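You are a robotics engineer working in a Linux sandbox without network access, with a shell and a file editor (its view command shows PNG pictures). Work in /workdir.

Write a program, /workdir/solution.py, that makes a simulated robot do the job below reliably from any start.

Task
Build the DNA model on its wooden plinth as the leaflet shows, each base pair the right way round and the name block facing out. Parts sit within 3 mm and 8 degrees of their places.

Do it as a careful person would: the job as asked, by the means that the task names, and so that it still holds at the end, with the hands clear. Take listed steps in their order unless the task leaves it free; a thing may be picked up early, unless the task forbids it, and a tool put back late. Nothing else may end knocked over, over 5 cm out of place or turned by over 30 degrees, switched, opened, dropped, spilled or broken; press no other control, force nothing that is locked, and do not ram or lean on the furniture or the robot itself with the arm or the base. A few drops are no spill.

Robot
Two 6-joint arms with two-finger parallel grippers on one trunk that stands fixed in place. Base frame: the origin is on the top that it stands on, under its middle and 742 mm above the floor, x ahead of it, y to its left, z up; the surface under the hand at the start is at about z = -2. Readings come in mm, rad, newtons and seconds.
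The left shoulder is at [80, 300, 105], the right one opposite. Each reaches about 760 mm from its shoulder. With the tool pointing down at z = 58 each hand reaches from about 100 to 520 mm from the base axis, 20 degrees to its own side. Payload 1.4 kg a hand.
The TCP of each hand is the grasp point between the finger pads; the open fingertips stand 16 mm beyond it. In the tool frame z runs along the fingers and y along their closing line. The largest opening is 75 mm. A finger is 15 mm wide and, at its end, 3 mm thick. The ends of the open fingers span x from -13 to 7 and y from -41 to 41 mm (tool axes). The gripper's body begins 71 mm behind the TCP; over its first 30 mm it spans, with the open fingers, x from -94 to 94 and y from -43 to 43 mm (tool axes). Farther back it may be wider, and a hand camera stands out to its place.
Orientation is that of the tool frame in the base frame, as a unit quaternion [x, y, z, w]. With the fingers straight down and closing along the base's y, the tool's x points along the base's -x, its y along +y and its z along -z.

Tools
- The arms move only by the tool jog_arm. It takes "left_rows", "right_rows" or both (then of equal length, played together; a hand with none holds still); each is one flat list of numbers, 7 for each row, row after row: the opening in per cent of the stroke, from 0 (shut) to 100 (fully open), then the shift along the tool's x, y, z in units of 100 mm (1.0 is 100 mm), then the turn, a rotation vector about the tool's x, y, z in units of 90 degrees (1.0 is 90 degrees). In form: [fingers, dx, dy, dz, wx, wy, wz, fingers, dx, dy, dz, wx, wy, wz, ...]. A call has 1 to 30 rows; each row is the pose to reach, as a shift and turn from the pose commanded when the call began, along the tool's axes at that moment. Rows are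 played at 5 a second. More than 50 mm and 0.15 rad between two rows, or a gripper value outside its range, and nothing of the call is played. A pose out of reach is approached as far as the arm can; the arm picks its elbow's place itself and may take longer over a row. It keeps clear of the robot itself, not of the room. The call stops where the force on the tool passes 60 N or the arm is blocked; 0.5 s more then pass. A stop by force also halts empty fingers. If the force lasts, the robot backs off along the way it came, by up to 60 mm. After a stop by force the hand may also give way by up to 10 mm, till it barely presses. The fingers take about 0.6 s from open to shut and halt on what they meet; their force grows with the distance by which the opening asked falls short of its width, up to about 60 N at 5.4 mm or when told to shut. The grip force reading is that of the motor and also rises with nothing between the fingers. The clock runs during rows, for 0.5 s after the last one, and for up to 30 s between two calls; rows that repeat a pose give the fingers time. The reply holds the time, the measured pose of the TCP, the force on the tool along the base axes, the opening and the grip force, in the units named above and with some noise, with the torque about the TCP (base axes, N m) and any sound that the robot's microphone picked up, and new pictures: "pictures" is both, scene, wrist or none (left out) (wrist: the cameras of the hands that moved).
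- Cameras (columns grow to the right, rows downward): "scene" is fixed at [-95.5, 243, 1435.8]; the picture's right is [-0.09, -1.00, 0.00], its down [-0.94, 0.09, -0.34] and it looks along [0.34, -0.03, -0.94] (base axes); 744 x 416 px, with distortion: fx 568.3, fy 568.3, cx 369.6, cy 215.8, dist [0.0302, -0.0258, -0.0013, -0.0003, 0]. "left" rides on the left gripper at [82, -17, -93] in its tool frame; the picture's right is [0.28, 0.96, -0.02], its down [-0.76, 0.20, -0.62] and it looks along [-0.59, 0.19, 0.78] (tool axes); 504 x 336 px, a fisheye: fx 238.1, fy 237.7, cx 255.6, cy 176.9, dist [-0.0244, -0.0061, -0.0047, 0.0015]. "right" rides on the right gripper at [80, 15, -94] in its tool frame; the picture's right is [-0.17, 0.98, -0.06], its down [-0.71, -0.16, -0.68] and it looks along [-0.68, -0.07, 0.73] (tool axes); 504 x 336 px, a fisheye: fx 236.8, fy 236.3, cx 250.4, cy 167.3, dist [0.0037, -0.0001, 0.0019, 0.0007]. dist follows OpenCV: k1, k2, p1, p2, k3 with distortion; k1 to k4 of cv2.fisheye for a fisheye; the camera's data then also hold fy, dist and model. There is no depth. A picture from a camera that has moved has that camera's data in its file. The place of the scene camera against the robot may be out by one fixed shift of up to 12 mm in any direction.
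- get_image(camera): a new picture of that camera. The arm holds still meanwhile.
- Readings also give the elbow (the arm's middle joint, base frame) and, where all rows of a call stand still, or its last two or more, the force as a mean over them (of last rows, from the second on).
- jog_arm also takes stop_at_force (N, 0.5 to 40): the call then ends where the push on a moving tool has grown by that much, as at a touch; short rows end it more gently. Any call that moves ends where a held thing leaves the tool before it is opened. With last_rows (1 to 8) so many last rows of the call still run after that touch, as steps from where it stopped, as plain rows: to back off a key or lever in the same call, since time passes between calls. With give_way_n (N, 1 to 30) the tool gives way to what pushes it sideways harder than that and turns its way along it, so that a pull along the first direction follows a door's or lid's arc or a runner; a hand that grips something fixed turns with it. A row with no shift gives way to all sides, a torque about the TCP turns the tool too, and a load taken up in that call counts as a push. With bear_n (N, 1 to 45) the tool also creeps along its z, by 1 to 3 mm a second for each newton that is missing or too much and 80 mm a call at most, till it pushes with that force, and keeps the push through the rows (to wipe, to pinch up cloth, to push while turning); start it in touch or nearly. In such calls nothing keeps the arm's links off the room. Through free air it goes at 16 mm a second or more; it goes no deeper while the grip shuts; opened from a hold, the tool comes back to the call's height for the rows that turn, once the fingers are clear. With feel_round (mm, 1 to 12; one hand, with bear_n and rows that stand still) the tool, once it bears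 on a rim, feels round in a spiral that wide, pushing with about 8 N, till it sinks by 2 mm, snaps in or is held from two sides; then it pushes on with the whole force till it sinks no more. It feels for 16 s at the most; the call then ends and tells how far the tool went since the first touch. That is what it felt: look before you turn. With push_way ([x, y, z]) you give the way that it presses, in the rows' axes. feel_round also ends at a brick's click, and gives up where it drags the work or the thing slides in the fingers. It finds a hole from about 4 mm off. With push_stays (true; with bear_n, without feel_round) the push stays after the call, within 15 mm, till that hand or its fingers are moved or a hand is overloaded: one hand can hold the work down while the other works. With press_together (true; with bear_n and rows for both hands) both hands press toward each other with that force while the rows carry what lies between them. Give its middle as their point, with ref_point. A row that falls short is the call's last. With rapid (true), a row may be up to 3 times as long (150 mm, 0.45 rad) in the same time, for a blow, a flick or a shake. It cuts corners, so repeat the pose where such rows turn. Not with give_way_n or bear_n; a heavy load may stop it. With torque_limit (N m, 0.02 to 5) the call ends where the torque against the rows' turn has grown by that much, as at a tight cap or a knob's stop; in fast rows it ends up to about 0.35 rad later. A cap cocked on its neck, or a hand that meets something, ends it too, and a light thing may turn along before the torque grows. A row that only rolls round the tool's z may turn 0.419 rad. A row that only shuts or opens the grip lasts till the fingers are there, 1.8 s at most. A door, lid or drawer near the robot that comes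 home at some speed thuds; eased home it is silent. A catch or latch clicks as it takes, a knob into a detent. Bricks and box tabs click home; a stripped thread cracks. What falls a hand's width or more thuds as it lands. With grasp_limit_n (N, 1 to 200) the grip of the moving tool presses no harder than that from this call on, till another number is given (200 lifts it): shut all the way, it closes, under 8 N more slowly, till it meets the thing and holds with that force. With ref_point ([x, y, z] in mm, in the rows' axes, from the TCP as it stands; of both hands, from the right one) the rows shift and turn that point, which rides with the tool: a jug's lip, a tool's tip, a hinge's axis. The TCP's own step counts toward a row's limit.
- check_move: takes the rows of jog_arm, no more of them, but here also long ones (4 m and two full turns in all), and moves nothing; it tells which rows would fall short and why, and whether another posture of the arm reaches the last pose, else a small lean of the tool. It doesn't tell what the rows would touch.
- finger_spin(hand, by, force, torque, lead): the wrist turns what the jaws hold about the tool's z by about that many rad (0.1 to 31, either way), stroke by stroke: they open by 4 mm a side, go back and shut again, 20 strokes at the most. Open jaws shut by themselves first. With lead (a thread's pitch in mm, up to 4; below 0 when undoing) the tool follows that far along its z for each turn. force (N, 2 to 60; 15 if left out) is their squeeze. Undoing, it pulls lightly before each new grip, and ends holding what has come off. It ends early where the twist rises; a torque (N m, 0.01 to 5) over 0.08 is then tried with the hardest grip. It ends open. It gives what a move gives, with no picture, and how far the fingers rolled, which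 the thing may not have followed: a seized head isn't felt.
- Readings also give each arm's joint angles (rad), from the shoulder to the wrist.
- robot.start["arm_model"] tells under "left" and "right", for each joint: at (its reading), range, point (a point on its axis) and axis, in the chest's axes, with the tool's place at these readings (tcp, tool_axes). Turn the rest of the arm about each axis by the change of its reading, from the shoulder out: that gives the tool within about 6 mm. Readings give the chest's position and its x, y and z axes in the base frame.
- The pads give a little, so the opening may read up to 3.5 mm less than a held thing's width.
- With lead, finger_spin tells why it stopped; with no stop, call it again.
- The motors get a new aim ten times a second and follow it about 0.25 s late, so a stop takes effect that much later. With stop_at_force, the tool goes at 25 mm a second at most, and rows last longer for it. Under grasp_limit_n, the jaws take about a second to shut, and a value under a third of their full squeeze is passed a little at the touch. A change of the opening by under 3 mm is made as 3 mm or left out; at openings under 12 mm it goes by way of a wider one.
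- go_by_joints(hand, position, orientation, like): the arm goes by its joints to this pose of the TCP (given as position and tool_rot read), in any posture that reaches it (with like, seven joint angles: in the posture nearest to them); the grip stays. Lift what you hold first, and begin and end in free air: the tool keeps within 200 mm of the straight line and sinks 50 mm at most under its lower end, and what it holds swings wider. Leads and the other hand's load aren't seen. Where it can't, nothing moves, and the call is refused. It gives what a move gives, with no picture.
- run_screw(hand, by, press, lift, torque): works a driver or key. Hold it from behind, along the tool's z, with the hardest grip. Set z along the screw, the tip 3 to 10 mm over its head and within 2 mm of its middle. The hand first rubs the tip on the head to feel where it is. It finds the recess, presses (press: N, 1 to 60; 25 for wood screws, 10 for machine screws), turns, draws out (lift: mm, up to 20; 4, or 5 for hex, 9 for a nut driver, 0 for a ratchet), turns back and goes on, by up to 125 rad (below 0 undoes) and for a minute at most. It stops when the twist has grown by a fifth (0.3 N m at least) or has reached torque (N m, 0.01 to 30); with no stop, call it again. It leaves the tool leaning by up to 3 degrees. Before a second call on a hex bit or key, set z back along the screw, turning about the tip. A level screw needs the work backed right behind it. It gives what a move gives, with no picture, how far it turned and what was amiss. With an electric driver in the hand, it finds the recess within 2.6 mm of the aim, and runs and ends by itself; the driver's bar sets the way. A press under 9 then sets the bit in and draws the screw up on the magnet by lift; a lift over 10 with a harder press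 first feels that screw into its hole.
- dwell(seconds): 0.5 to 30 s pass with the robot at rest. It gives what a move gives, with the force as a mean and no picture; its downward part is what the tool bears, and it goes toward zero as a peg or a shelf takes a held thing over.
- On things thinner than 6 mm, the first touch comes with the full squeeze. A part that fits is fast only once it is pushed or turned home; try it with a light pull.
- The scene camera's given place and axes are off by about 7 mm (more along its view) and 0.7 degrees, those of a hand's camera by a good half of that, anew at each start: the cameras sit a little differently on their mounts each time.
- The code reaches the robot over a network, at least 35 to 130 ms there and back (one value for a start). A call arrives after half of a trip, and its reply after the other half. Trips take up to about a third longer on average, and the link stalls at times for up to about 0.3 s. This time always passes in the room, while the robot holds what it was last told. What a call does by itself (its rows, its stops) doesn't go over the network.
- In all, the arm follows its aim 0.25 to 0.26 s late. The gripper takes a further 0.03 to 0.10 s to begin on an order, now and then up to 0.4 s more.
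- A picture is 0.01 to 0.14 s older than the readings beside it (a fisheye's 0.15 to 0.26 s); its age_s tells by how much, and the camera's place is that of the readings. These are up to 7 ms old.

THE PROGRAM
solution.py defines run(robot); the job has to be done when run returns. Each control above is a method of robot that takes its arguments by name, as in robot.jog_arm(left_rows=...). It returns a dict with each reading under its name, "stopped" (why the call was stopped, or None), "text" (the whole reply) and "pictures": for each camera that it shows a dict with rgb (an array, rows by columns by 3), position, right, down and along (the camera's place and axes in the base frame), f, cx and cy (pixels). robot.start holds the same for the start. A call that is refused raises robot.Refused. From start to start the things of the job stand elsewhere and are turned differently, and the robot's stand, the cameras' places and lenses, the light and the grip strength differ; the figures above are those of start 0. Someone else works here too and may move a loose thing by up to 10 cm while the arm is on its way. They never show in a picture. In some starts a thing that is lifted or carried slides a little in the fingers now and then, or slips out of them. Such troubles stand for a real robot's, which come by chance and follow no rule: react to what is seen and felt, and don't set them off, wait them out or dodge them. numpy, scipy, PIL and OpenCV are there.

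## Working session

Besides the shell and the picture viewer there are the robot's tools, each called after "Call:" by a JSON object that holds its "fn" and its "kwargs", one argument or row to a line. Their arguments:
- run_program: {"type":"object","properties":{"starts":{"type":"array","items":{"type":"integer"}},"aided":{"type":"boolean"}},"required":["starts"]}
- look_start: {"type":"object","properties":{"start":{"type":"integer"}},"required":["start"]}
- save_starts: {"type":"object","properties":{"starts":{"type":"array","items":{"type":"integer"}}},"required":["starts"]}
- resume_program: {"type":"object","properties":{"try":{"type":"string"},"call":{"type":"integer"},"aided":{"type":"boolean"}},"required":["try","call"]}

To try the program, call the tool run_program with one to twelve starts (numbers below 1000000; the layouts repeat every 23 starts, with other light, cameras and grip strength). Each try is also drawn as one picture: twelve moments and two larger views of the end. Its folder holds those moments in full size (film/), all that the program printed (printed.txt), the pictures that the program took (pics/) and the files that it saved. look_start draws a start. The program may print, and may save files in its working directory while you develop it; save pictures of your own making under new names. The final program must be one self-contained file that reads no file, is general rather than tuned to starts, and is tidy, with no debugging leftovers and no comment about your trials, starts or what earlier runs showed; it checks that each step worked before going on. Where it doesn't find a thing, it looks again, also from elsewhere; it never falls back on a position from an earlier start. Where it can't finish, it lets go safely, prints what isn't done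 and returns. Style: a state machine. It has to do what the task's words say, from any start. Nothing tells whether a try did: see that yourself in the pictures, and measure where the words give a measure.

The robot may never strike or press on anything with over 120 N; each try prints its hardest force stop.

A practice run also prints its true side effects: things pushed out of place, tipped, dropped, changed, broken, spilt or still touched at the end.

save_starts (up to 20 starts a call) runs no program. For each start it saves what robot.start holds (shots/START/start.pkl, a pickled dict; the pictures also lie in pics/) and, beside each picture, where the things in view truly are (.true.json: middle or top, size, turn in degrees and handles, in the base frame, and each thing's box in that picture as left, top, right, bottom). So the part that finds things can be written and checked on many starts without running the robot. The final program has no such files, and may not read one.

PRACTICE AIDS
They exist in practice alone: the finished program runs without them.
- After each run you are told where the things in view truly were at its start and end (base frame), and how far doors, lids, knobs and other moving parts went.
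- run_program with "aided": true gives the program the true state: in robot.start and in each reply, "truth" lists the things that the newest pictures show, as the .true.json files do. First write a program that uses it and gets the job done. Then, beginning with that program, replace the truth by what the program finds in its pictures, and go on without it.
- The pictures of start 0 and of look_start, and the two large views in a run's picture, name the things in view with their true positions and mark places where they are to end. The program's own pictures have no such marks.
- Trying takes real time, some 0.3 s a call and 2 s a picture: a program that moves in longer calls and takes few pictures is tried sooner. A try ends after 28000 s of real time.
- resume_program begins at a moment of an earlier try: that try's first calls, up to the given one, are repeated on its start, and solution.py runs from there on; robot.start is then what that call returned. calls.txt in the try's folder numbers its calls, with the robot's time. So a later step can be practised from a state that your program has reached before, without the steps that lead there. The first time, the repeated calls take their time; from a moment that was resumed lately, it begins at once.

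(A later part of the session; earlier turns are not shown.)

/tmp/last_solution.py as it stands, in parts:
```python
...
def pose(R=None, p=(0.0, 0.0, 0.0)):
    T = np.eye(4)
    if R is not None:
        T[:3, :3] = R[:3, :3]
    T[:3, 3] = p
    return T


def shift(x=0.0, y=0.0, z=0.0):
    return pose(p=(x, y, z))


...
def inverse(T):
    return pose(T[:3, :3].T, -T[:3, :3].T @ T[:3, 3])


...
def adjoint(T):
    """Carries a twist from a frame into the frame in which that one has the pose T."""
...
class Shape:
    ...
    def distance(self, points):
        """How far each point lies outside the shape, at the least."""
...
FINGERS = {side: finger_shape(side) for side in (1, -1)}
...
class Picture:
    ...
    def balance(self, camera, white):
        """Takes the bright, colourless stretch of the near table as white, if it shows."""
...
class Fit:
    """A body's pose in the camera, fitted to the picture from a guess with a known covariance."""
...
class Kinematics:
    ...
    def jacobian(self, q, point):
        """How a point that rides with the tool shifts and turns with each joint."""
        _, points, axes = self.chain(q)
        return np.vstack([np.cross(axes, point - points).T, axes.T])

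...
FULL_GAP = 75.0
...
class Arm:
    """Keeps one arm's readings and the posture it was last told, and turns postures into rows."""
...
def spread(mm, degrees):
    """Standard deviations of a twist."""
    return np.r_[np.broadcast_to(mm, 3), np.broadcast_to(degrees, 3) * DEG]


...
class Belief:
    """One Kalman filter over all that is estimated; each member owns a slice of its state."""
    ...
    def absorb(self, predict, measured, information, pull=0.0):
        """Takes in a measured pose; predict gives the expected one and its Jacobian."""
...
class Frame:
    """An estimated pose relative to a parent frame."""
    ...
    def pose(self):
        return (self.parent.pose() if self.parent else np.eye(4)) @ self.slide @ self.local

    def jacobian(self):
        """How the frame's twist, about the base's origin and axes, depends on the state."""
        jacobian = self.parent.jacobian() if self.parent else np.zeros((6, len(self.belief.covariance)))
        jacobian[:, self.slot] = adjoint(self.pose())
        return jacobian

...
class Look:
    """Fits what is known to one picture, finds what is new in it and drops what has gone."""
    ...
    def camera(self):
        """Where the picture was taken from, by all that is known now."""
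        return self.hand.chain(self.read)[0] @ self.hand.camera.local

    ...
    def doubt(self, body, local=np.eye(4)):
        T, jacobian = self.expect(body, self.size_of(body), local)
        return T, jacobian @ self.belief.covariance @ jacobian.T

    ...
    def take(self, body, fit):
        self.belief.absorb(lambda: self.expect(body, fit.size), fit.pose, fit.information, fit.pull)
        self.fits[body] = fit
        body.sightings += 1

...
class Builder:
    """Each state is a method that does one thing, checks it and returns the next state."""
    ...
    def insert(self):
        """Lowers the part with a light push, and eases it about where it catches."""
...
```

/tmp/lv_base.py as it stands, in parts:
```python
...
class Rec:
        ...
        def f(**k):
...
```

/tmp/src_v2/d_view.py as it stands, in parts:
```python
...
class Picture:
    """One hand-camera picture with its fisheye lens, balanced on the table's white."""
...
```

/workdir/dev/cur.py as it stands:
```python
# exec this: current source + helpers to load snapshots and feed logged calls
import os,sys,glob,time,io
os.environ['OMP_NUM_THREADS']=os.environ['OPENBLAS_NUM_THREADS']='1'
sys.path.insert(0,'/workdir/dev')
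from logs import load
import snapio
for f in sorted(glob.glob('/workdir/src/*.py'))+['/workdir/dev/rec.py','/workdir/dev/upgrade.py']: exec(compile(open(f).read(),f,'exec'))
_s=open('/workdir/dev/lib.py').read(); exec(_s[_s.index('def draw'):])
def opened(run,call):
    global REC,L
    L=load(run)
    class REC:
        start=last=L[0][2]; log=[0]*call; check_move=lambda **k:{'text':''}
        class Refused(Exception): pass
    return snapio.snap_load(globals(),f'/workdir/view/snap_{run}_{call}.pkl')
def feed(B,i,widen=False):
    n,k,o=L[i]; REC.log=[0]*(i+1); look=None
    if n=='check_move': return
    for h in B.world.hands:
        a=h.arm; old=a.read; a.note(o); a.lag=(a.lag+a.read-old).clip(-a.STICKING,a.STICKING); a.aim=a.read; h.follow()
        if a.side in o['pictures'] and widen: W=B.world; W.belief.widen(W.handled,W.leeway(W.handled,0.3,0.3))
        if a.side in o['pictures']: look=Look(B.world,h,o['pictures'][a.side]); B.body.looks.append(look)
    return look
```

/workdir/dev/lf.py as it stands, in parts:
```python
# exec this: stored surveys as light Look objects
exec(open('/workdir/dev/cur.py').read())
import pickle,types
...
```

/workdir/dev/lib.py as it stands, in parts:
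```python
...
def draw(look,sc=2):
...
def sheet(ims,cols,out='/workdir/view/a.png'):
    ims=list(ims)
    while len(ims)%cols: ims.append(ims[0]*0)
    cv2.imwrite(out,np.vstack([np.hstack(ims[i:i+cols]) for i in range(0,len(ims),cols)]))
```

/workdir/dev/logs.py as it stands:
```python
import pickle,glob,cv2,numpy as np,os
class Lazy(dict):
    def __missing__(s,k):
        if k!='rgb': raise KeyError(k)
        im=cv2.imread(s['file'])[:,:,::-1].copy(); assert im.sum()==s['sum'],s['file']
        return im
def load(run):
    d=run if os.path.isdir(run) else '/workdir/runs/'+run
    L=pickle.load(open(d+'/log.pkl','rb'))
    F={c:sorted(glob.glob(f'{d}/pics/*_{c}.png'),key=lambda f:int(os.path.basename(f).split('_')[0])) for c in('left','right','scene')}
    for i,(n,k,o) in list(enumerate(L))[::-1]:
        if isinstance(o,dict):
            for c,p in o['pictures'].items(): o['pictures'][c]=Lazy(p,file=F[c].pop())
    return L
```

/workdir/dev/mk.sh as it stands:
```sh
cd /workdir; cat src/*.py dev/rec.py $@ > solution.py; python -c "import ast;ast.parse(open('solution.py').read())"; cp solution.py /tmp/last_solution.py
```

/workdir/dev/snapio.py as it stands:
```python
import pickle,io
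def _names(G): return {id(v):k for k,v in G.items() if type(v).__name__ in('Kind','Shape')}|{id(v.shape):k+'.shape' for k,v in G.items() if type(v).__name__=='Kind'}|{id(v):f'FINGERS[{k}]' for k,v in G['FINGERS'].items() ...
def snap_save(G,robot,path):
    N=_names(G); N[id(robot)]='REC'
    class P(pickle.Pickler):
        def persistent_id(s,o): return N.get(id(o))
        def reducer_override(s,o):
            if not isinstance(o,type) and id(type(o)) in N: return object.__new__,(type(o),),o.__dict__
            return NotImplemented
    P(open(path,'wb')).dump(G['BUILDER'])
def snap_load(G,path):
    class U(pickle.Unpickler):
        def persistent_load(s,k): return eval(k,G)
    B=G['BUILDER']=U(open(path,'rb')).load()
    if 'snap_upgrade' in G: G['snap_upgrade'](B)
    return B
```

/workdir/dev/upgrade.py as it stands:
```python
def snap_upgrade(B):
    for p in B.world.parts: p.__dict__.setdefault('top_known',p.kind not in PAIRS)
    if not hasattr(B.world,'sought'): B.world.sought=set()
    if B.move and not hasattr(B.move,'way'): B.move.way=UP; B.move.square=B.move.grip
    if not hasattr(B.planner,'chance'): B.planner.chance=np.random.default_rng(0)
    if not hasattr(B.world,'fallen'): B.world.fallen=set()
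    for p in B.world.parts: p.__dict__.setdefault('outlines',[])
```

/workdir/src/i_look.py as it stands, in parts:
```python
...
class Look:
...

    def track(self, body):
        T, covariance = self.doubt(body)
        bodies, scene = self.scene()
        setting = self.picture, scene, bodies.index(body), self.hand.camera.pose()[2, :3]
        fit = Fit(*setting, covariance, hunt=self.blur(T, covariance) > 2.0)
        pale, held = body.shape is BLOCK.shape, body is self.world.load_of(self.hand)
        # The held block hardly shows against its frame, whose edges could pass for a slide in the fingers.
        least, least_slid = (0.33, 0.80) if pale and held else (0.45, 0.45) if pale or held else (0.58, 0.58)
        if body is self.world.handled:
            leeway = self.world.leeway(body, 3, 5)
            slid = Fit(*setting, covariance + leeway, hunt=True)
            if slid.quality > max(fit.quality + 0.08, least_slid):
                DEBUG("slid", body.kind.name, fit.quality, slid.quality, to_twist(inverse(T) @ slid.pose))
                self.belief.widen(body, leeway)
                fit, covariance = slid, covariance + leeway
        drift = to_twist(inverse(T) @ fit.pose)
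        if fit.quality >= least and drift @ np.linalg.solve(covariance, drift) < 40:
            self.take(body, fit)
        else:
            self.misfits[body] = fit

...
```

View /workdir/view/a.png

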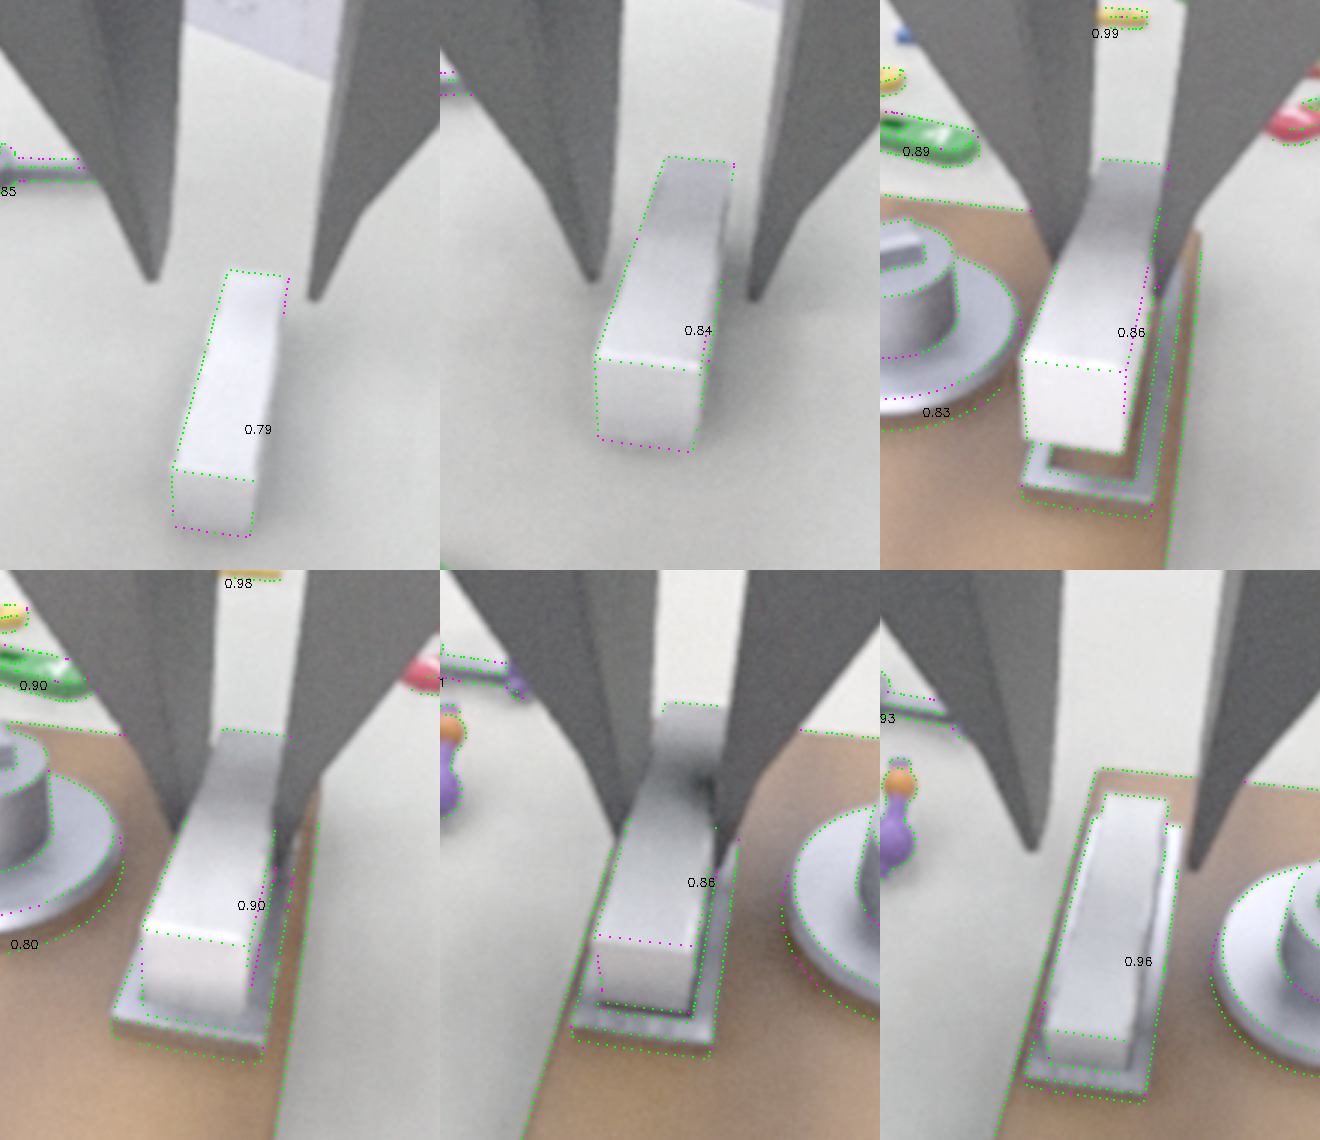

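```bash
cd /workdir && cat > /tmp/t3.py <<'E'
exec(open('dev/cur.py').read())
np.set_printoptions(precision=2,suppress=True)
run='040_start229'
L=load(run)
class REC:
    start=last=L[0][2]; log=[0]; check_move=lambda **k:{'text':''}
    class Refused(Exception): pass
B=BUILDER=Builder(REC); W=B.world; h=W.hands[0]
mount=inverse(Arm(REC,'left').tool)@Picture(L[0][2]['pictures']['left']).read_pose
def rep(look):
    print([(f in look.fits,round((look.fits.get(f) or look.misfits.get(f)).quality,2),(look.fits.get(f) or look.misfits.get(f)).count) for f in h.fingers], h.camera.local[:3,3]-mount[:3,3])
ims=[]
look=B.body.looks[0]; rep(look); look.fits.update({f:x for f,x in look.misfits.items() if f in h.fingers}); ims.append(draw(look,1.5))
for i in range(1,8):
    feed(B,i)
    if i>2:
        look=B.body.looks[-2]; rep(look); look.fits.update({f:x for f,x in look.misfits.items() if f in h.fingers}); ims.append(draw(look,1.5))
sheet(ims[:4],2)
E
python /tmp/t3.py; sed -n 1,98p src/d_view.py; grep -n "fingers\|FINGERS" src/*.py | grep -v '"' | cut -c1-150
```

```text
[(True, np.float64(0.92), 92), (False, np.float64(0.04), 92)] [ 3.09  1.24 -1.87]
[(True, np.float64(0.85), 92), (False, np.float64(0.01), 87)] [ 3.17  1.22 -2.35]
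  [4] LOSE A-T pair [199. -38.  -6.] 1 
  [4] LOSE A-T pair [ 245. -127.   -6.] 1 
  [4] LOSE G-C pair [349. -50.  -6.] 2 
[(True, np.float64(0.86), 90), (False, np.float64(0.03), 86)] [ 3.47  1.   -2.59]
  [5] LOSE A-T pair [200. -45.  -4.] 1 
  [5] LOSE G-C pair [349. -53.  -4.] 1 
[(True, np.float64(0.94), 89), (False, np.float64(0.07), 85)] [ 3.43  1.02 -2.3 ]
  [6] LOSE A-T pair [ 248. -129.   -4.] 1 
[(True, np.float64(0.95), 91), (False, np.float64(0.01), 87)] [ 3.51  0.85 -2.26]
[(True, np.float64(0.86), 91), (False, np.float64(0.0), 88)] [ 3.67  0.7  -2.42]
# ---------------------------------------------------------------------------
# Pictures, and fitting the models' edges to them
# ---------------------------------------------------------------------------


class Picture:
    """One hand-camera picture with its fisheye lens, balanced on the table's white."""

    def __init__(self, data):
        self.focal = np.array([data["f"], data.get("fy", data["f"])])
        self.centre = np.array([data["cx"], data["cy"]])
        self.distortion = np.asarray(data["dist"], float)
        self.raw = np.asarray(data["rgb"], np.float32)
        self.size = np.array(self.raw.shape[1::-1])
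        u, _, vt = np.linalg.svd(np.c_[data["right"], data["down"], data["along"]])
        self.read_pose = pose(u @ vt, data["position"])
        self.rgb = None

    def _bent(self, angle):
        return angle * np.polyval(np.r_[self.distortion[::-1], 1.0], angle ** 2)

    def pixels(self, points):
        r = np.maximum(np.hypot(points[..., 0], points[..., 1]), 1e-9)
        stretch = self._bent(np.arctan2(r, points[..., 2]).clip(0, 1.5)) / r
        return points[..., :2] * stretch[..., None] * self.focal + self.centre

    def rays(self, pixels):
        flat = (np.asarray(pixels, float) - self.centre) / self.focal
        grid = np.linspace(0, 1.5, 400)
        angle = np.interp(np.linalg.norm(flat, axis=-1), self._bent(grid), grid)[..., None]
        return np.concatenate([unit(flat) * np.sin(angle), np.cos(angle)], axis=-1)

    def inside(self, pixels, margin=4):
        """Whether pixels lie within the frame and within the lens's round field."""
        framed = ((pixels >= margin) & (pixels <= self.size - 1 - margin)).all(-1)
        return framed & (np.linalg.norm(pixels - self.centre, axis=-1) < 0.49 * self.size[0] - margin)

    def sample(self, pixels):
        grid = pixels.astype(np.float32)
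        return cv2.remap(self.rgb, grid[..., 0], grid[..., 1], cv2.INTER_CUBIC,
                         borderMode=cv2.BORDER_REPLICATE)

    def balance(self, camera, white):
        """Takes the bright, colourless stretch of the near table as white, if it shows."""
        pixels = np.mgrid[0:self.size[0]:6, 0:self.size[1]:6].reshape(2, -1).T
        steep = (self.rays(pixels) @ camera[2, :3] < -0.45) & self.inside(pixels)
        colours = self.raw[pixels[steep, 1], pixels[steep, 0]]
        colours = colours[colours.min(1) > 0.62 * colours.max(1)]
        if len(colours) > 20:
            low, high = np.percentile(colours.sum(1), (72, 96))
            bright = colours[(colours.sum(1) >= low) & (colours.sum(1) <= high)]
            white = np.maximum(np.median(bright, axis=0), 20.0)
        self.rgb = self.raw / white.astype(np.float32)
        return white

    def materials(self, scene, step):
        """What a scene would show at every step-th pixel."""
        grid = np.indices(self.size // step).T * step + (step - 1) / 2
        shown = trace(scene, self.rays(grid.reshape(-1, 2)))[3].reshape(grid.shape[:2])
        return np.where(self.inside(grid), shown, UNKNOWN)


def colour_masks(rgb):
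    """For each material, the pixels that could show it."""
    hue, saturation, value = cv2.split(cv2.cvtColor(cv2.GaussianBlur(rgb, (0, 0), 0.7), cv2.COLOR_RGB2HSV))
    coloured = (saturation > 0.3) & (saturation * value > 0.09)
    hues = {RED: (335, 372), ORANGE: (0, 34), YELLOW: (32, 72), GREEN: (85, 170), BLUE: (200, 243),
            PURPLE: (240, 300)}
    masks = {material: coloured & ((hue - low) % 360 < high - low) for material, (low, high) in hues.items()}
    masks[WOOD] = (saturation > 0.18) & (saturation * value > 0.07) & (np.abs(hue - 25) < 21)
    smooth = cv2.GaussianBlur(value, (0, 0), 1.0)
    around = cv2.morphologyEx(smooth, cv2.MORPH_CLOSE, np.ones((61, 61), np.uint8))
    masks[STEEL] = ~coloured
    bluish = (saturation > 0.06) & (np.abs(hue - 215) < 45)
    masks[GREY] = (~coloured & (value > 0.2 * around)) * (0.5 * (value < 0.8 * around) + 0.5 * bluish)
    masks[TABLE] = ~coloured & (smooth > 0.7 * around) & (smooth > 0.5)
    masks[BLACK] = ~coloured & (value < 0.42 * around) & (around > 0.55)
    return masks


def trace(scene, rays):
    """What rays from the camera meet in a scene of (shape, pose in the camera, size) entries."""
    depth, entry = np.full(len(rays), np.inf), np.full(len(rays), -1)
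    solid, material = np.full(len(rays), -1), np.full(len(rays), TABLE)
    normal = np.zeros((len(rays), 3))
    for number, (shape, T, size) in enumerate(scene):
        near = np.flatnonzero(T[:3, 3] @ T[:3, 3] - (rays @ T[:3, 3]) ** 2 < (shape.reach * size) ** 2)
        if not len(near):
            continue
        ray, far, which, facing = shape.cast(inverse(T)[:3, 3] / size, rays[near] @ T[:3, :3])
        nearer = far * size < depth[near[ray]]
        ray = near[ray[nearer]]
        depth[ray], entry[ray], solid[ray] = far[nearer] * size, number, which[nearer]
        material[ray], normal[ray] = shape.material[which[nearer]], facing[nearer] @ T[:3, :3].T
    return depth, entry, solid, material, normal


class Outline:
src/c_kit.py:90:FINGERS = {side: finger_shape(side) for side in (1, -1)}
src/h_world.py:153:        self.fingers = [Frame(belief, self.jaws, np.eye(4), spread(0.25, 0.25)) for _ in FINGERS]
src/h_world.py:154:        for finger, side in zip(self.fingers, FINGERS):
src/h_world.py:155:            finger.shape, finger.sightings = FINGERS[side], 0
src/h_world.py:176:        for finger, side in zip(self.fingers, FINGERS):
src/i_look.py:17:        for finger in hand.fingers:
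src/i_look.py:56:        return 1.0 if body in self.hand.fingers else self.world.size
src/i_look.py:61:        bodies = self.hand.fingers + self.world.parts
src/i_look.py:69:        if body not in self.hand.fingers:
src/i_look.py:97:        # The held block hardly shows against its frame, whose edges could pass for a slide in the fingers.
src/k_room.py:25:                     + [FINGERS[side].beads(spacing) + (0, side * gap / 2, 0, 0) for side in FINGERS])
src/l_plan.py:15:    lowest = apply(grips, FINGERS[1].corners[:8])[..., 2].min(-1)
src/l_plan.py:113:        pads = np.array([apply(grips, self.PAD + (0, side * self.width / 2, 0)) for side in FINGERS])
src/l_plan.py:238:        room, fingers = Room(self.world, hand), hand_beads(hand, hand.arm.gap + JAW_PLAY, 7)
src/l_plan.py:242:            beads = arm_beads(hand, postures, fingers)
src/l_plan.py:255:            for side, yaw in itertools.product(FINGERS, np.arange(0, 360, 10) * DEG):
src/m_skills.py:137:        fingers = [(FINGERS[side], back @ shift(y=side * FULL_GAP / 2), 1.0) for side in FINGERS]
src/m_skills.py:138:        free = (picture.materials(fingers, 8) == TABLE).astype(np.float32)
src/n_machine.py:368:            # The cap's shadow on its seat would pass for a slide in the fingers.
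```

View /workdir/view/a.png

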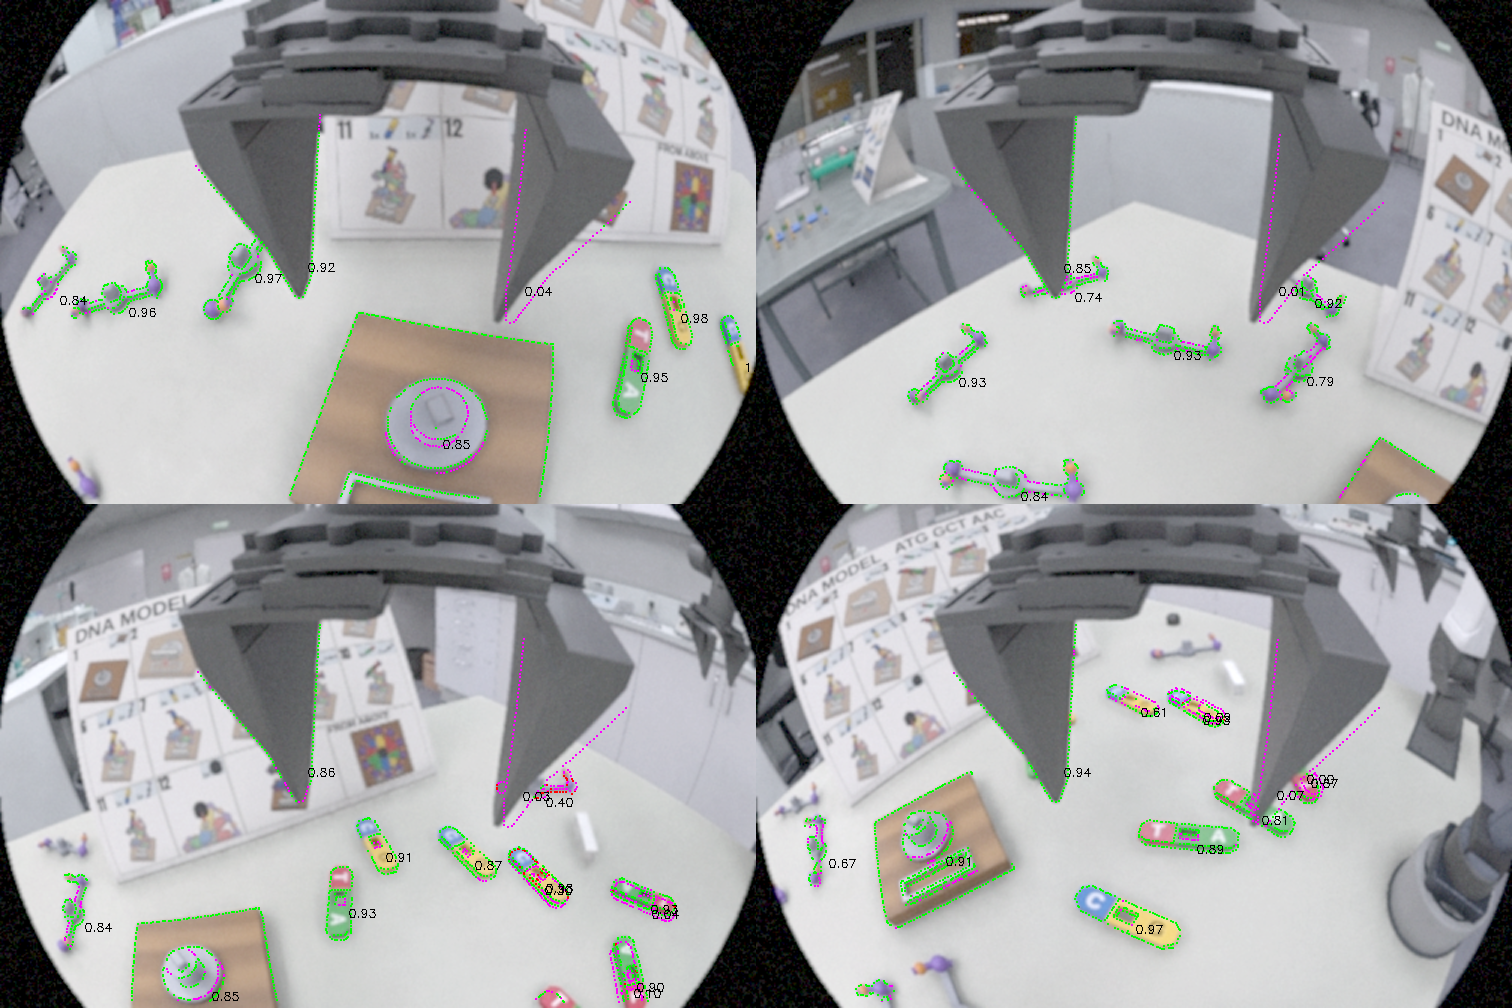

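```bash
cd /workdir && cp -r src /tmp/src_v3 && cat > dev/fingers.py <<'E'
exec(open('dev/cur.py').read())
import pickle
np.set_printoptions(precision=2,suppress=True)
DEBUG=lambda *a:0
Look.discover=lambda *a:None
out={}
for d in sorted(glob.glob('shots/*'),key=lambda d:int(d.split('/')[1])):
    S=pickle.load(open(d+'/start.pkl','rb'))
    class REC:
        start=last=S; log=[0]
        class Refused(Exception): pass
    B=BUILDER=Builder(REC)
    for h,look in zip(B.world.hands,B.body.looks):
        mount=inverse(h.arm.tool)@look.picture.read_pose
        q=[(look.fits.get(f) or look.misfits.get(f) or type('x',(),{'quality':-1})).quality for f in h.fingers]
        off=h.camera.local[:3,3]-mount[:3,3]; fy=np.array([f.local[1,3] for f in h.fingers])
        out[d,h.arm.side]=np.r_[off,fy,q,[f.sightings for f in h.fingers]]
        if min(f.sightings for f in h.fingers)==0 or abs(fy).max()>0.25: print(d,h.arm.side,out[d,h.arm.side])
A=np.array(list(out.values())); print(len(A),'mean',A.mean(0),'sd',A.std(0),'max',abs(A).max(0),'min',A.min(0))
pickle.dump(out,open(sys.argv[1],'wb'))
E
python dev/fingers.py /tmp/f_old.pkl; df -h . | tail -1
```

```text
shots/13 right [-0.24 -1.09  7.6   0.    0.    0.89  0.    1.    0.  ]
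shots/27 left [-0.16  1.17  3.32 -0.    0.    0.93  0.    1.    0.  ]
80 mean [ 0.24 -0.18  1.83 -0.02  0.02  0.96  0.94  1.    0.97] sd [3.79 2.26 3.64 0.06 0.06 0.05 0.16 0.   0.16] max [10.89  5.26 11.35  0.13  0.14  1.    1.    1.    1.  ] min [-7.99 -5.07 -5.99 -0.13 -0.14  0.82  0.    1.    0.  ]
/dev/vda        252G   27G   55G  34% /
```

Call:
{"fn": "save_starts", "kwargs": {
  "starts": [229,5001,5002,5003,5004,5005,5006,5007,5008,5009,5010,5011,5012,5013,5014,5015,5016,5017,5018,5019]
}}

```text
shots/229: start.pkl, pics/000_scene.true.json, pics/000_right.true.json, pics/000_left.true.json
shots/5001: start.pkl, pics/000_scene.true.json, pics/000_right.true.json, pics/000_left.true.json
shots/5002: start.pkl, pics/000_scene.true.json, pics/000_right.true.json, pics/000_left.true.json
shots/5003: start.pkl, pics/000_scene.true.json, pics/000_right.true.json, pics/000_left.true.json
shots/5004: start.pkl, pics/000_scene.true.json, pics/000_right.true.json, pics/000_left.true.json
shots/5005: start.pkl, pics/000_scene.true.json, pics/000_right.true.json, pics/000_left.true.json
shots/5006: start.pkl, pics/000_scene.true.json, pics/000_right.true.json, pics/000_left.true.json
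shots/5007: start.pkl, pics/000_scene.true.json, pics/000_right.true.json, pics/000_left.true.json
shots/5008: start.pkl, pics/000_scene.true.json, pics/000_right.true.json, pics/000_left.true.json
shots/5009: start.pkl, pics/000_scene.true.json, pics/000_right.true.json, pics/000_left.true.json
shots/5010: start.pkl, pics/000_scene.true.json, pics/000_right.true.json, pics/000_left.true.json
shots/5011: start.pkl, pics/000_scene.true.json, pics/000_right.true.json, pics/000_left.true.json
shots/5012: start.pkl, pics/000_scene.true.json, pics/000_right.true.json, pics/000_left.true.json
shots/5013: start.pkl, pics/000_scene.true.json, pics/000_right.true.json, pics/000_left.true.json
shots/5014: start.pkl, pics/000_scene.true.json, pics/000_right.true.json, pics/000_left.true.json
shots/5015: start.pkl, pics/000_scene.true.json, pics/000_right.true.json, pics/000_left.true.json
shots/5016: start.pkl, pics/000_scene.true.json, pics/000_right.true.json, pics/000_left.true.json
shots/5017: start.pkl, pics/000_scene.true.json, pics/000_right.true.json, pics/000_left.true.json
shots/5018: start.pkl, pics/000_scene.true.json, pics/000_right.true.json, pics/000_left.true.json
shots/5019: start.pkl, pics/000_scene.true.json, pics/000_right.true.json, pics/000_left.true.json
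```

```bash
cd /workdir && ls runs/*/log.pkl | wc -l; ls runs/*/log.pkl | tail -30 | cut -d/ -f2 | tr '\n' ' '; cat > /tmp/t4.py <<'E'
exec(open('dev/cur.py').read())
np.set_printoptions(precision=2,suppress=True,linewidth=200)
DEBUG=lambda *a:0
def joint(pic,cam,gap,sd_f,up,reps=1):
    bel=Belief(); camera=Frame(bel,None,cam.copy(),spread(4,0.35)); fs=[Frame(bel,None,np.eye(4),spread(sd_f,sd_f)) for _ in FINGERS]
    for f,s in zip(fs,FINGERS): f.slide=shift(y=s*gap/2); f.shape=FINGERS[s]
    def expect(f):
        p=f.pose(); return inverse(camera.pose())@p, adjoint(inverse(p))@(f.jacobian()-camera.jacobian())
    scene=[(f.shape,expect(f)[0],1.0) for f in fs]; fits=[]
    for k,f in enumerate(fs):
        T,J=expect(f); fits.append(Fit(pic,scene,k,up,J@bel.covariance@J.T,hunt=True))
    if min(x.quality for x in fits)<0.75: return None
    for _ in range(reps):
        for f,x in zip(fs,fits): bel.absorb(lambda:expect(f),x.pose,x.information,x.pull)
    return np.r_[camera.local[:3,3]-cam[:3,3],fs[0].local[1,3]]
for run in sys.argv[1:]:
    L=load(run); S=L[0][2]
    class REC: start=S
    mount=inverse(Arm(REC,'left').tool)@Picture(S['pictures']['left']).read_pose
    res={}
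    for n,k,o in L:
        if 'left' in (o.get('pictures') or {}) and o['left_finger_gap']>30:
            key=o['left_finger_gap']>70
            if len(res.get(key,[]))>=8: continue
            pic=Picture(o['pictures']['left']); pic.balance(pic.read_pose,np.full(3,170.))
            r=[joint(pic,mount,o['left_finger_gap'],sd,pic.read_pose[2,:3],reps) for sd,reps in ((0.03,1),(0.25,8))]
            if r[0] is not None and r[1] is not None: res.setdefault(key,[]).append(np.r_[r[0][:3],r[1]])
    for key in res: print(run,'wide' if key else 'narr',np.median(res[key],axis=0),'sd',np.std(res[key],axis=0)[[2,5]])
E
python /tmp/t4.py 040_start229 $(ls runs/*/log.pkl | cut -d/ -f2 | grep -v "^038\|^040" | tail -11)
```

```text
165
033_start123 033_start124 033_start125 033_start126 034_start123 034_start124 034_start127 034_start128 034_start129 034_start130 035_start131 035_start132 035_start133 035_start134 035_start135 035_start136 035_start137 035_start138 035_start139 035_start140 035_start200 035_start205 037_start220 038_start120 038_start126 038_start132 038_start140 038_start205 038_start220 040_start229 040_start229 wide [ 7.49 -2.29 -7.65  5.52 -1.58 -4.66 -0.98] sd [0.37 0.65]
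040_start229 narr [ 7.51 -2.01 -6.81  4.94 -1.74 -3.94 -0.52] sd [0.27 1.09]
035_start133 wide [-0.17  0.81  4.56  0.08  1.05  4.66  0.06] sd [0.07 0.11]
035_start134 wide [ 7.83 -4.82 -8.5   5.05 -3.9  -4.65 -1.27] sd [0.14 0.31]
035_start134 narr [ 8.1  -4.84 -7.96  4.43 -3.99 -3.62 -0.75] sd [0.23 1.23]
035_start135 wide [ 4.82  0.97  1.3   4.6   0.95  1.9  -0.11] sd [0.1  0.17]
035_start136 wide [-2.41 -2.72  5.39 -1.73 -2.62  4.86  0.22] sd [0.2  0.26]
035_start136 narr [-2.22 -3.23  5.43 -1.41 -3.36  4.1   0.24] sd [0.24 0.44]
035_start137 wide [-0.76 -3.17  2.29 -0.23 -2.92  1.96  0.18] sd [0.24 0.38]
035_start137 narr [-0.62 -3.07  2.75  0.54 -3.26  1.11  0.29] sd [0.24 0.55]
035_start138 wide [-0.15  0.02 -4.52 -0.33  0.58 -3.84 -0.26] sd [0.32 0.61]
035_start138 narr [-0.38  0.39 -3.92 -0.74  0.39 -3.22 -0.13] sd [0.17 0.8 ]
035_start139 wide [ 3.72  3.71 -2.37  2.79  3.85 -1.02 -0.38] sd [0.19 0.3 ]
035_start139 narr [ 3.85  3.51 -2.01  3.2   3.54 -0.94 -0.15] sd [0.17 0.76]
035_start140 wide [ 1.91 -2.97  4.14  2.37 -2.54  4.09  0.09] sd [0.08 0.15]
035_start200 wide [ 2.    4.61  0.11  1.5   4.45  1.03 -0.19] sd [0.21 0.4 ]
035_start200 narr [ 2.38  4.49  0.41  1.75  4.86  1.59 -0.16] sd [0.28 0.46]
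035_start205 wide [-0.95 -0.89  4.   -0.6  -0.71  3.78  0.14] sd [0.17 0.17]
035_start205 narr [-1.11 -1.4   4.03 -0.77 -1.61  3.79  0.1 ] sd [0.26 0.63]
037_start220 wide [-3.97  4.67  8.73 -3.18  4.91  7.89  0.35] sd [0.08 0.49]
037_start220 narr [-3.77  4.76  9.13 -1.24  4.84  6.17  0.59] sd [0.2  0.42]
```

Call:
{"fn": "save_starts", "kwargs": {
  "starts": [5020,5021,5022,5023,5024,5025,5026,5027,5028,5029,5030,5031,5032,5033,5034,5035,5036,5037,5038,5039]
}}

```text
shots/5020: start.pkl, pics/000_scene.true.json, pics/000_right.true.json, pics/000_left.true.json
shots/5021: start.pkl, pics/000_scene.true.json, pics/000_right.true.json, pics/000_left.true.json
shots/5022: start.pkl, pics/000_scene.true.json, pics/000_right.true.json, pics/000_left.true.json
shots/5023: start.pkl, pics/000_scene.true.json, pics/000_right.true.json, pics/000_left.true.json
shots/5024: start.pkl, pics/000_scene.true.json, pics/000_right.true.json, pics/000_left.true.json
shots/5025: start.pkl, pics/000_scene.true.json, pics/000_right.true.json, pics/000_left.true.json
shots/5026: start.pkl, pics/000_scene.true.json, pics/000_right.true.json, pics/000_left.true.json
shots/5027: start.pkl, pics/000_scene.true.json, pics/000_right.true.json, pics/000_left.true.json
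shots/5028: start.pkl, pics/000_scene.true.json, pics/000_right.true.json, pics/000_left.true.json
shots/5029: start.pkl, pics/000_scene.true.json, pics/000_right.true.json, pics/000_left.true.json
shots/5030: start.pkl, pics/000_scene.true.json, pics/000_right.true.json, pics/000_left.true.json
shots/5031: start.pkl, pics/000_scene.true.json, pics/000_right.true.json, pics/000_left.true.json
shots/5032: start.pkl, pics/000_scene.true.json, pics/000_right.true.json, pics/000_left.true.json
shots/5033: start.pkl, pics/000_scene.true.json, pics/000_right.true.json, pics/000_left.true.json
shots/5034: start.pkl, pics/000_scene.true.json, pics/000_right.true.json, pics/000_left.true.json
shots/5035: start.pkl, pics/000_scene.true.json, pics/000_right.true.json, pics/000_left.true.json
shots/5036: start.pkl, pics/000_scene.true.json, pics/000_right.true.json, pics/000_left.true.json
shots/5037: start.pkl, pics/000_scene.true.json, pics/000_right.true.json, pics/000_left.true.json
shots/5038: start.pkl, pics/000_scene.true.json, pics/000_right.true.json, pics/000_left.true.json
shots/5039: start.pkl, pics/000_scene.true.json, pics/000_right.true.json, pics/000_left.true.json
```

Call:
{"fn": "save_starts", "kwargs": {
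  "starts": [5040,5041,5042,5043,5044,5045,5046,5047,5048,5049,5050,5051,5052,5053,5054,5055,5056,5057,5058,5059]
}}

```text
shots/5040: start.pkl, pics/000_scene.true.json, pics/000_right.true.json, pics/000_left.true.json
shots/5041: start.pkl, pics/000_scene.true.json, pics/000_right.true.json, pics/000_left.true.json
shots/5042: start.pkl, pics/000_scene.true.json, pics/000_right.true.json, pics/000_left.true.json
shots/5043: start.pkl, pics/000_scene.true.json, pics/000_right.true.json, pics/000_left.true.json
shots/5044: start.pkl, pics/000_scene.true.json, pics/000_right.true.json, pics/000_left.true.json
shots/5045: start.pkl, pics/000_scene.true.json, pics/000_right.true.json, pics/000_left.true.json
shots/5046: start.pkl, pics/000_scene.true.json, pics/000_right.true.json, pics/000_left.true.json
shots/5047: start.pkl, pics/000_scene.true.json, pics/000_right.true.json, pics/000_left.true.json
shots/5048: start.pkl, pics/000_scene.true.json, pics/000_right.true.json, pics/000_left.true.json
shots/5049: start.pkl, pics/000_scene.true.json, pics/000_right.true.json, pics/000_left.true.json
shots/5050: start.pkl, pics/000_scene.true.json, pics/000_right.true.json, pics/000_left.true.json
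shots/5051: start.pkl, pics/000_scene.true.json, pics/000_right.true.json, pics/000_left.true.json
shots/5052: start.pkl, pics/000_scene.true.json, pics/000_right.true.json, pics/000_left.true.json
shots/5053: start.pkl, pics/000_scene.true.json, pics/000_right.true.json, pics/000_left.true.json
shots/5054: start.pkl, pics/000_scene.true.json, pics/000_right.true.json, pics/000_left.true.json
shots/5055: start.pkl, pics/000_scene.true.json, pics/000_right.true.json, pics/000_left.true.json
shots/5056: start.pkl, pics/000_scene.true.json, pics/000_right.true.json, pics/000_left.true.json
shots/5057: start.pkl, pics/000_scene.true.json, pics/000_right.true.json, pics/000_left.true.json
shots/5058: start.pkl, pics/000_scene.true.json, pics/000_right.true.json, pics/000_left.true.json
shots/5059: start.pkl, pics/000_scene.true.json, pics/000_right.true.json, pics/000_left.true.json
```

```bash
cd /workdir && python dev/fingers.py /tmp/f_old.pkl; python - <<'E'
import sys; sys.path.insert(0,'dev'); from ed import *
sub('i','''        for finger in hand.fingers:
            if finger.sightings < 8 and hand.arm.gap > 30:
                self.track(finger)
''','''        if hand.fingers[0].sightings < 5 and hand.arm.gap > FULL_GAP - 1:
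            self.track_fingers()
''')
sub('i','''    def track(self, body):
''','''    def track_fingers(self):
        """Learns where the camera sits from both fingers at once: only their spacing tells their distance."""
        fingers, scene, up = self.hand.fingers, self.scene()[1], self.hand.camera.pose()[2, :3]
        fits = [Fit(self.picture, scene, number, up, self.doubt(finger)[1], hunt=not finger.sightings)
                for number, finger in enumerate(fingers)]
        if min(fit.quality for fit in fits) > 0.7:
            for finger, fit in zip(fingers, fits):
                self.take(finger, fit)

    def track(self, body):
''')
sub('h','''np.eye(4), spread(0.25, 0.25)) for _ in FINGERS]''','''np.eye(4), spread((0.25, 0.04, 0.25), 0.25))
                        for _ in FINGERS]''')
E
python dev/fingers.py /tmp/f_new.pkl; python - <<'E'
import pickle,numpy as np
a,b=(pickle.load(open('/tmp/f_%s.pkl'%k,'rb')) for k in('old','new'))
d=np.array([np.linalg.norm(a[k][:3]-b[k][:3]) for k in a]); print(np.percentile(d,[50,75,90,95,100]))
print([(k,round(x,1)) for k,x in zip(a,d) if x>2])
E
```

```text
shots/13 right [-0.24 -1.09  7.6   0.    0.    0.89  0.    1.    0.  ]
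shots/27 left [-0.16  1.17  3.32 -0.    0.    0.93  0.    1.    0.  ]
shots/229 left [ 2.44  1.64 -1.07 -0.01  0.    0.92  0.04  1.    0.  ]
shots/5005 left [-0.44  4.9  -3.18 -0.02  0.    0.99  0.07  1.    0.  ]
shots/5007 left [ 1.22  0.65 -0.13 -0.    0.    0.94  0.04  1.    0.  ]
shots/5007 right [ 3.56 -0.22 -0.6   0.    0.    0.84  0.    1.    0.  ]
shots/5013 left [-1.59  2.77  4.76 -0.01  0.    0.94  0.03  1.    0.  ]
shots/5016 right [-4.42 -2.28  0.13  0.01  0.    0.95  0.03  1.    0.  ]
shots/5022 left [ 1.12  0.76 -0.95 -0.    0.    0.93  0.05  1.    0.  ]
shots/5038 left [ 4.19  3.66  0.09 -0.01  0.    1.    0.03  1.    0.  ]
shots/5058 left [ 2.06 -0.52 -0.94  0.    0.    1.    0.01  1.    0.  ]
200 mean [ 0.16  0.16  1.83 -0.02  0.02  0.96  0.91  1.    0.94] sd [3.36 2.26 3.46 0.06 0.06 0.05 0.22 0.   0.23] max [10.89  5.69 15.27  0.15  0.16  1.    1.    1.    1.  ] min [-8.96 -5.69 -6.45 -0.15 -0.14  0.82  0.    1.    0.  ]
200 mean [ 0.25  0.16  1.72 -0.    0.    0.96  0.96  1.    1.  ] sd [3.7  2.29 3.93 0.   0.   0.05 0.06 0.   0.  ] max [11.06  5.69 15.39  0.01  0.01  1.    1.    1.    1.  ] min [-9.17 -5.69 -8.52 -0.01 -0.01  0.82  0.7   1.    1.  ]
[0.15217851 0.26569992 0.38506803 5.17271019 8.87216732]
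[(('shots/13', 'right'), np.float64(6.7)), (('shots/27', 'left'), np.float64(6.8)), (('shots/229', 'left'), np.float64(8.9)), (('shots/5005', 'left'), np.float64(7.4)), (('shots/5007', 'left'), np.float64(6.9)), (('shots/5007', 'right'), np.float64(7.4)), (('shots/5013', 'left'), np.float64(7.4)), (('shots/5016', 'right'), np.float64(7.9)), (('shots/5022', 'left'), np.float64(5.1)), (('shots/5038', 'left'), np.float64(5.8)), (('shots/5058', 'left'), np.float64(6.0))]
```

```bash
cd /workdir && cat > /tmp/t5.py <<'E'
exec(open('dev/cur.py').read())
import pickle
DEBUG=lambda *a:0
Look.discover=lambda *a:None
b=pickle.load(open('/tmp/f_new.pkl','rb'))
keys=sorted(b,key=lambda k:b[k][5:7].min())[:5]+[max(b,key=lambda k:b[k][2])]
ims=[]
for d,side in keys:
    S=pickle.load(open(d+'/start.pkl','rb'))
    class REC:
        start=last=S; log=[0]
        class Refused(Exception): pass
    B=BUILDER=Builder(REC); h=B.world.hands[side=='right']; c=h.camera.local[:3,3].copy()
    look=Look(B.world,h,S['pictures'][side]); print(d,side,b[d,side].round(2),(h.camera.local[:3,3]-c).round(2))
    ims.append(draw(look,1.3)[40:340,100:560])
sheet(ims,3)
E
python /tmp/t5.py; sh dev/mk.sh
```

```text
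shots/5 right [ 1.17  0.21  3.35 -0.    0.    0.89  0.7   1.    1.  ] [0. 0. 0.]
shots/5034 right [ 4.15  0.03 -0.75 -0.    0.    0.87  0.72  1.    1.  ] [ 0.1  -0.05  0.1 ]
shots/5057 right [-1.21 -1.22  1.12 -0.    0.    0.91  0.73  1.    1.  ] [ 0.1  -0.12  0.13]
shots/5019 right [-4.47 -3.79  2.23 -0.    0.    0.94  0.74  1.    1.  ] [-0.05  0.23  0.09]
shots/17 right [-0.41  2.9  -6.07 -0.    0.    1.    0.75  1.    1.  ] [0.14 0.03 0.06]
shots/5001 left [-4.05 -1.49 15.39  0.   -0.    1.    0.99  1.    1.  ] [0.11 0.07 0.12]
```

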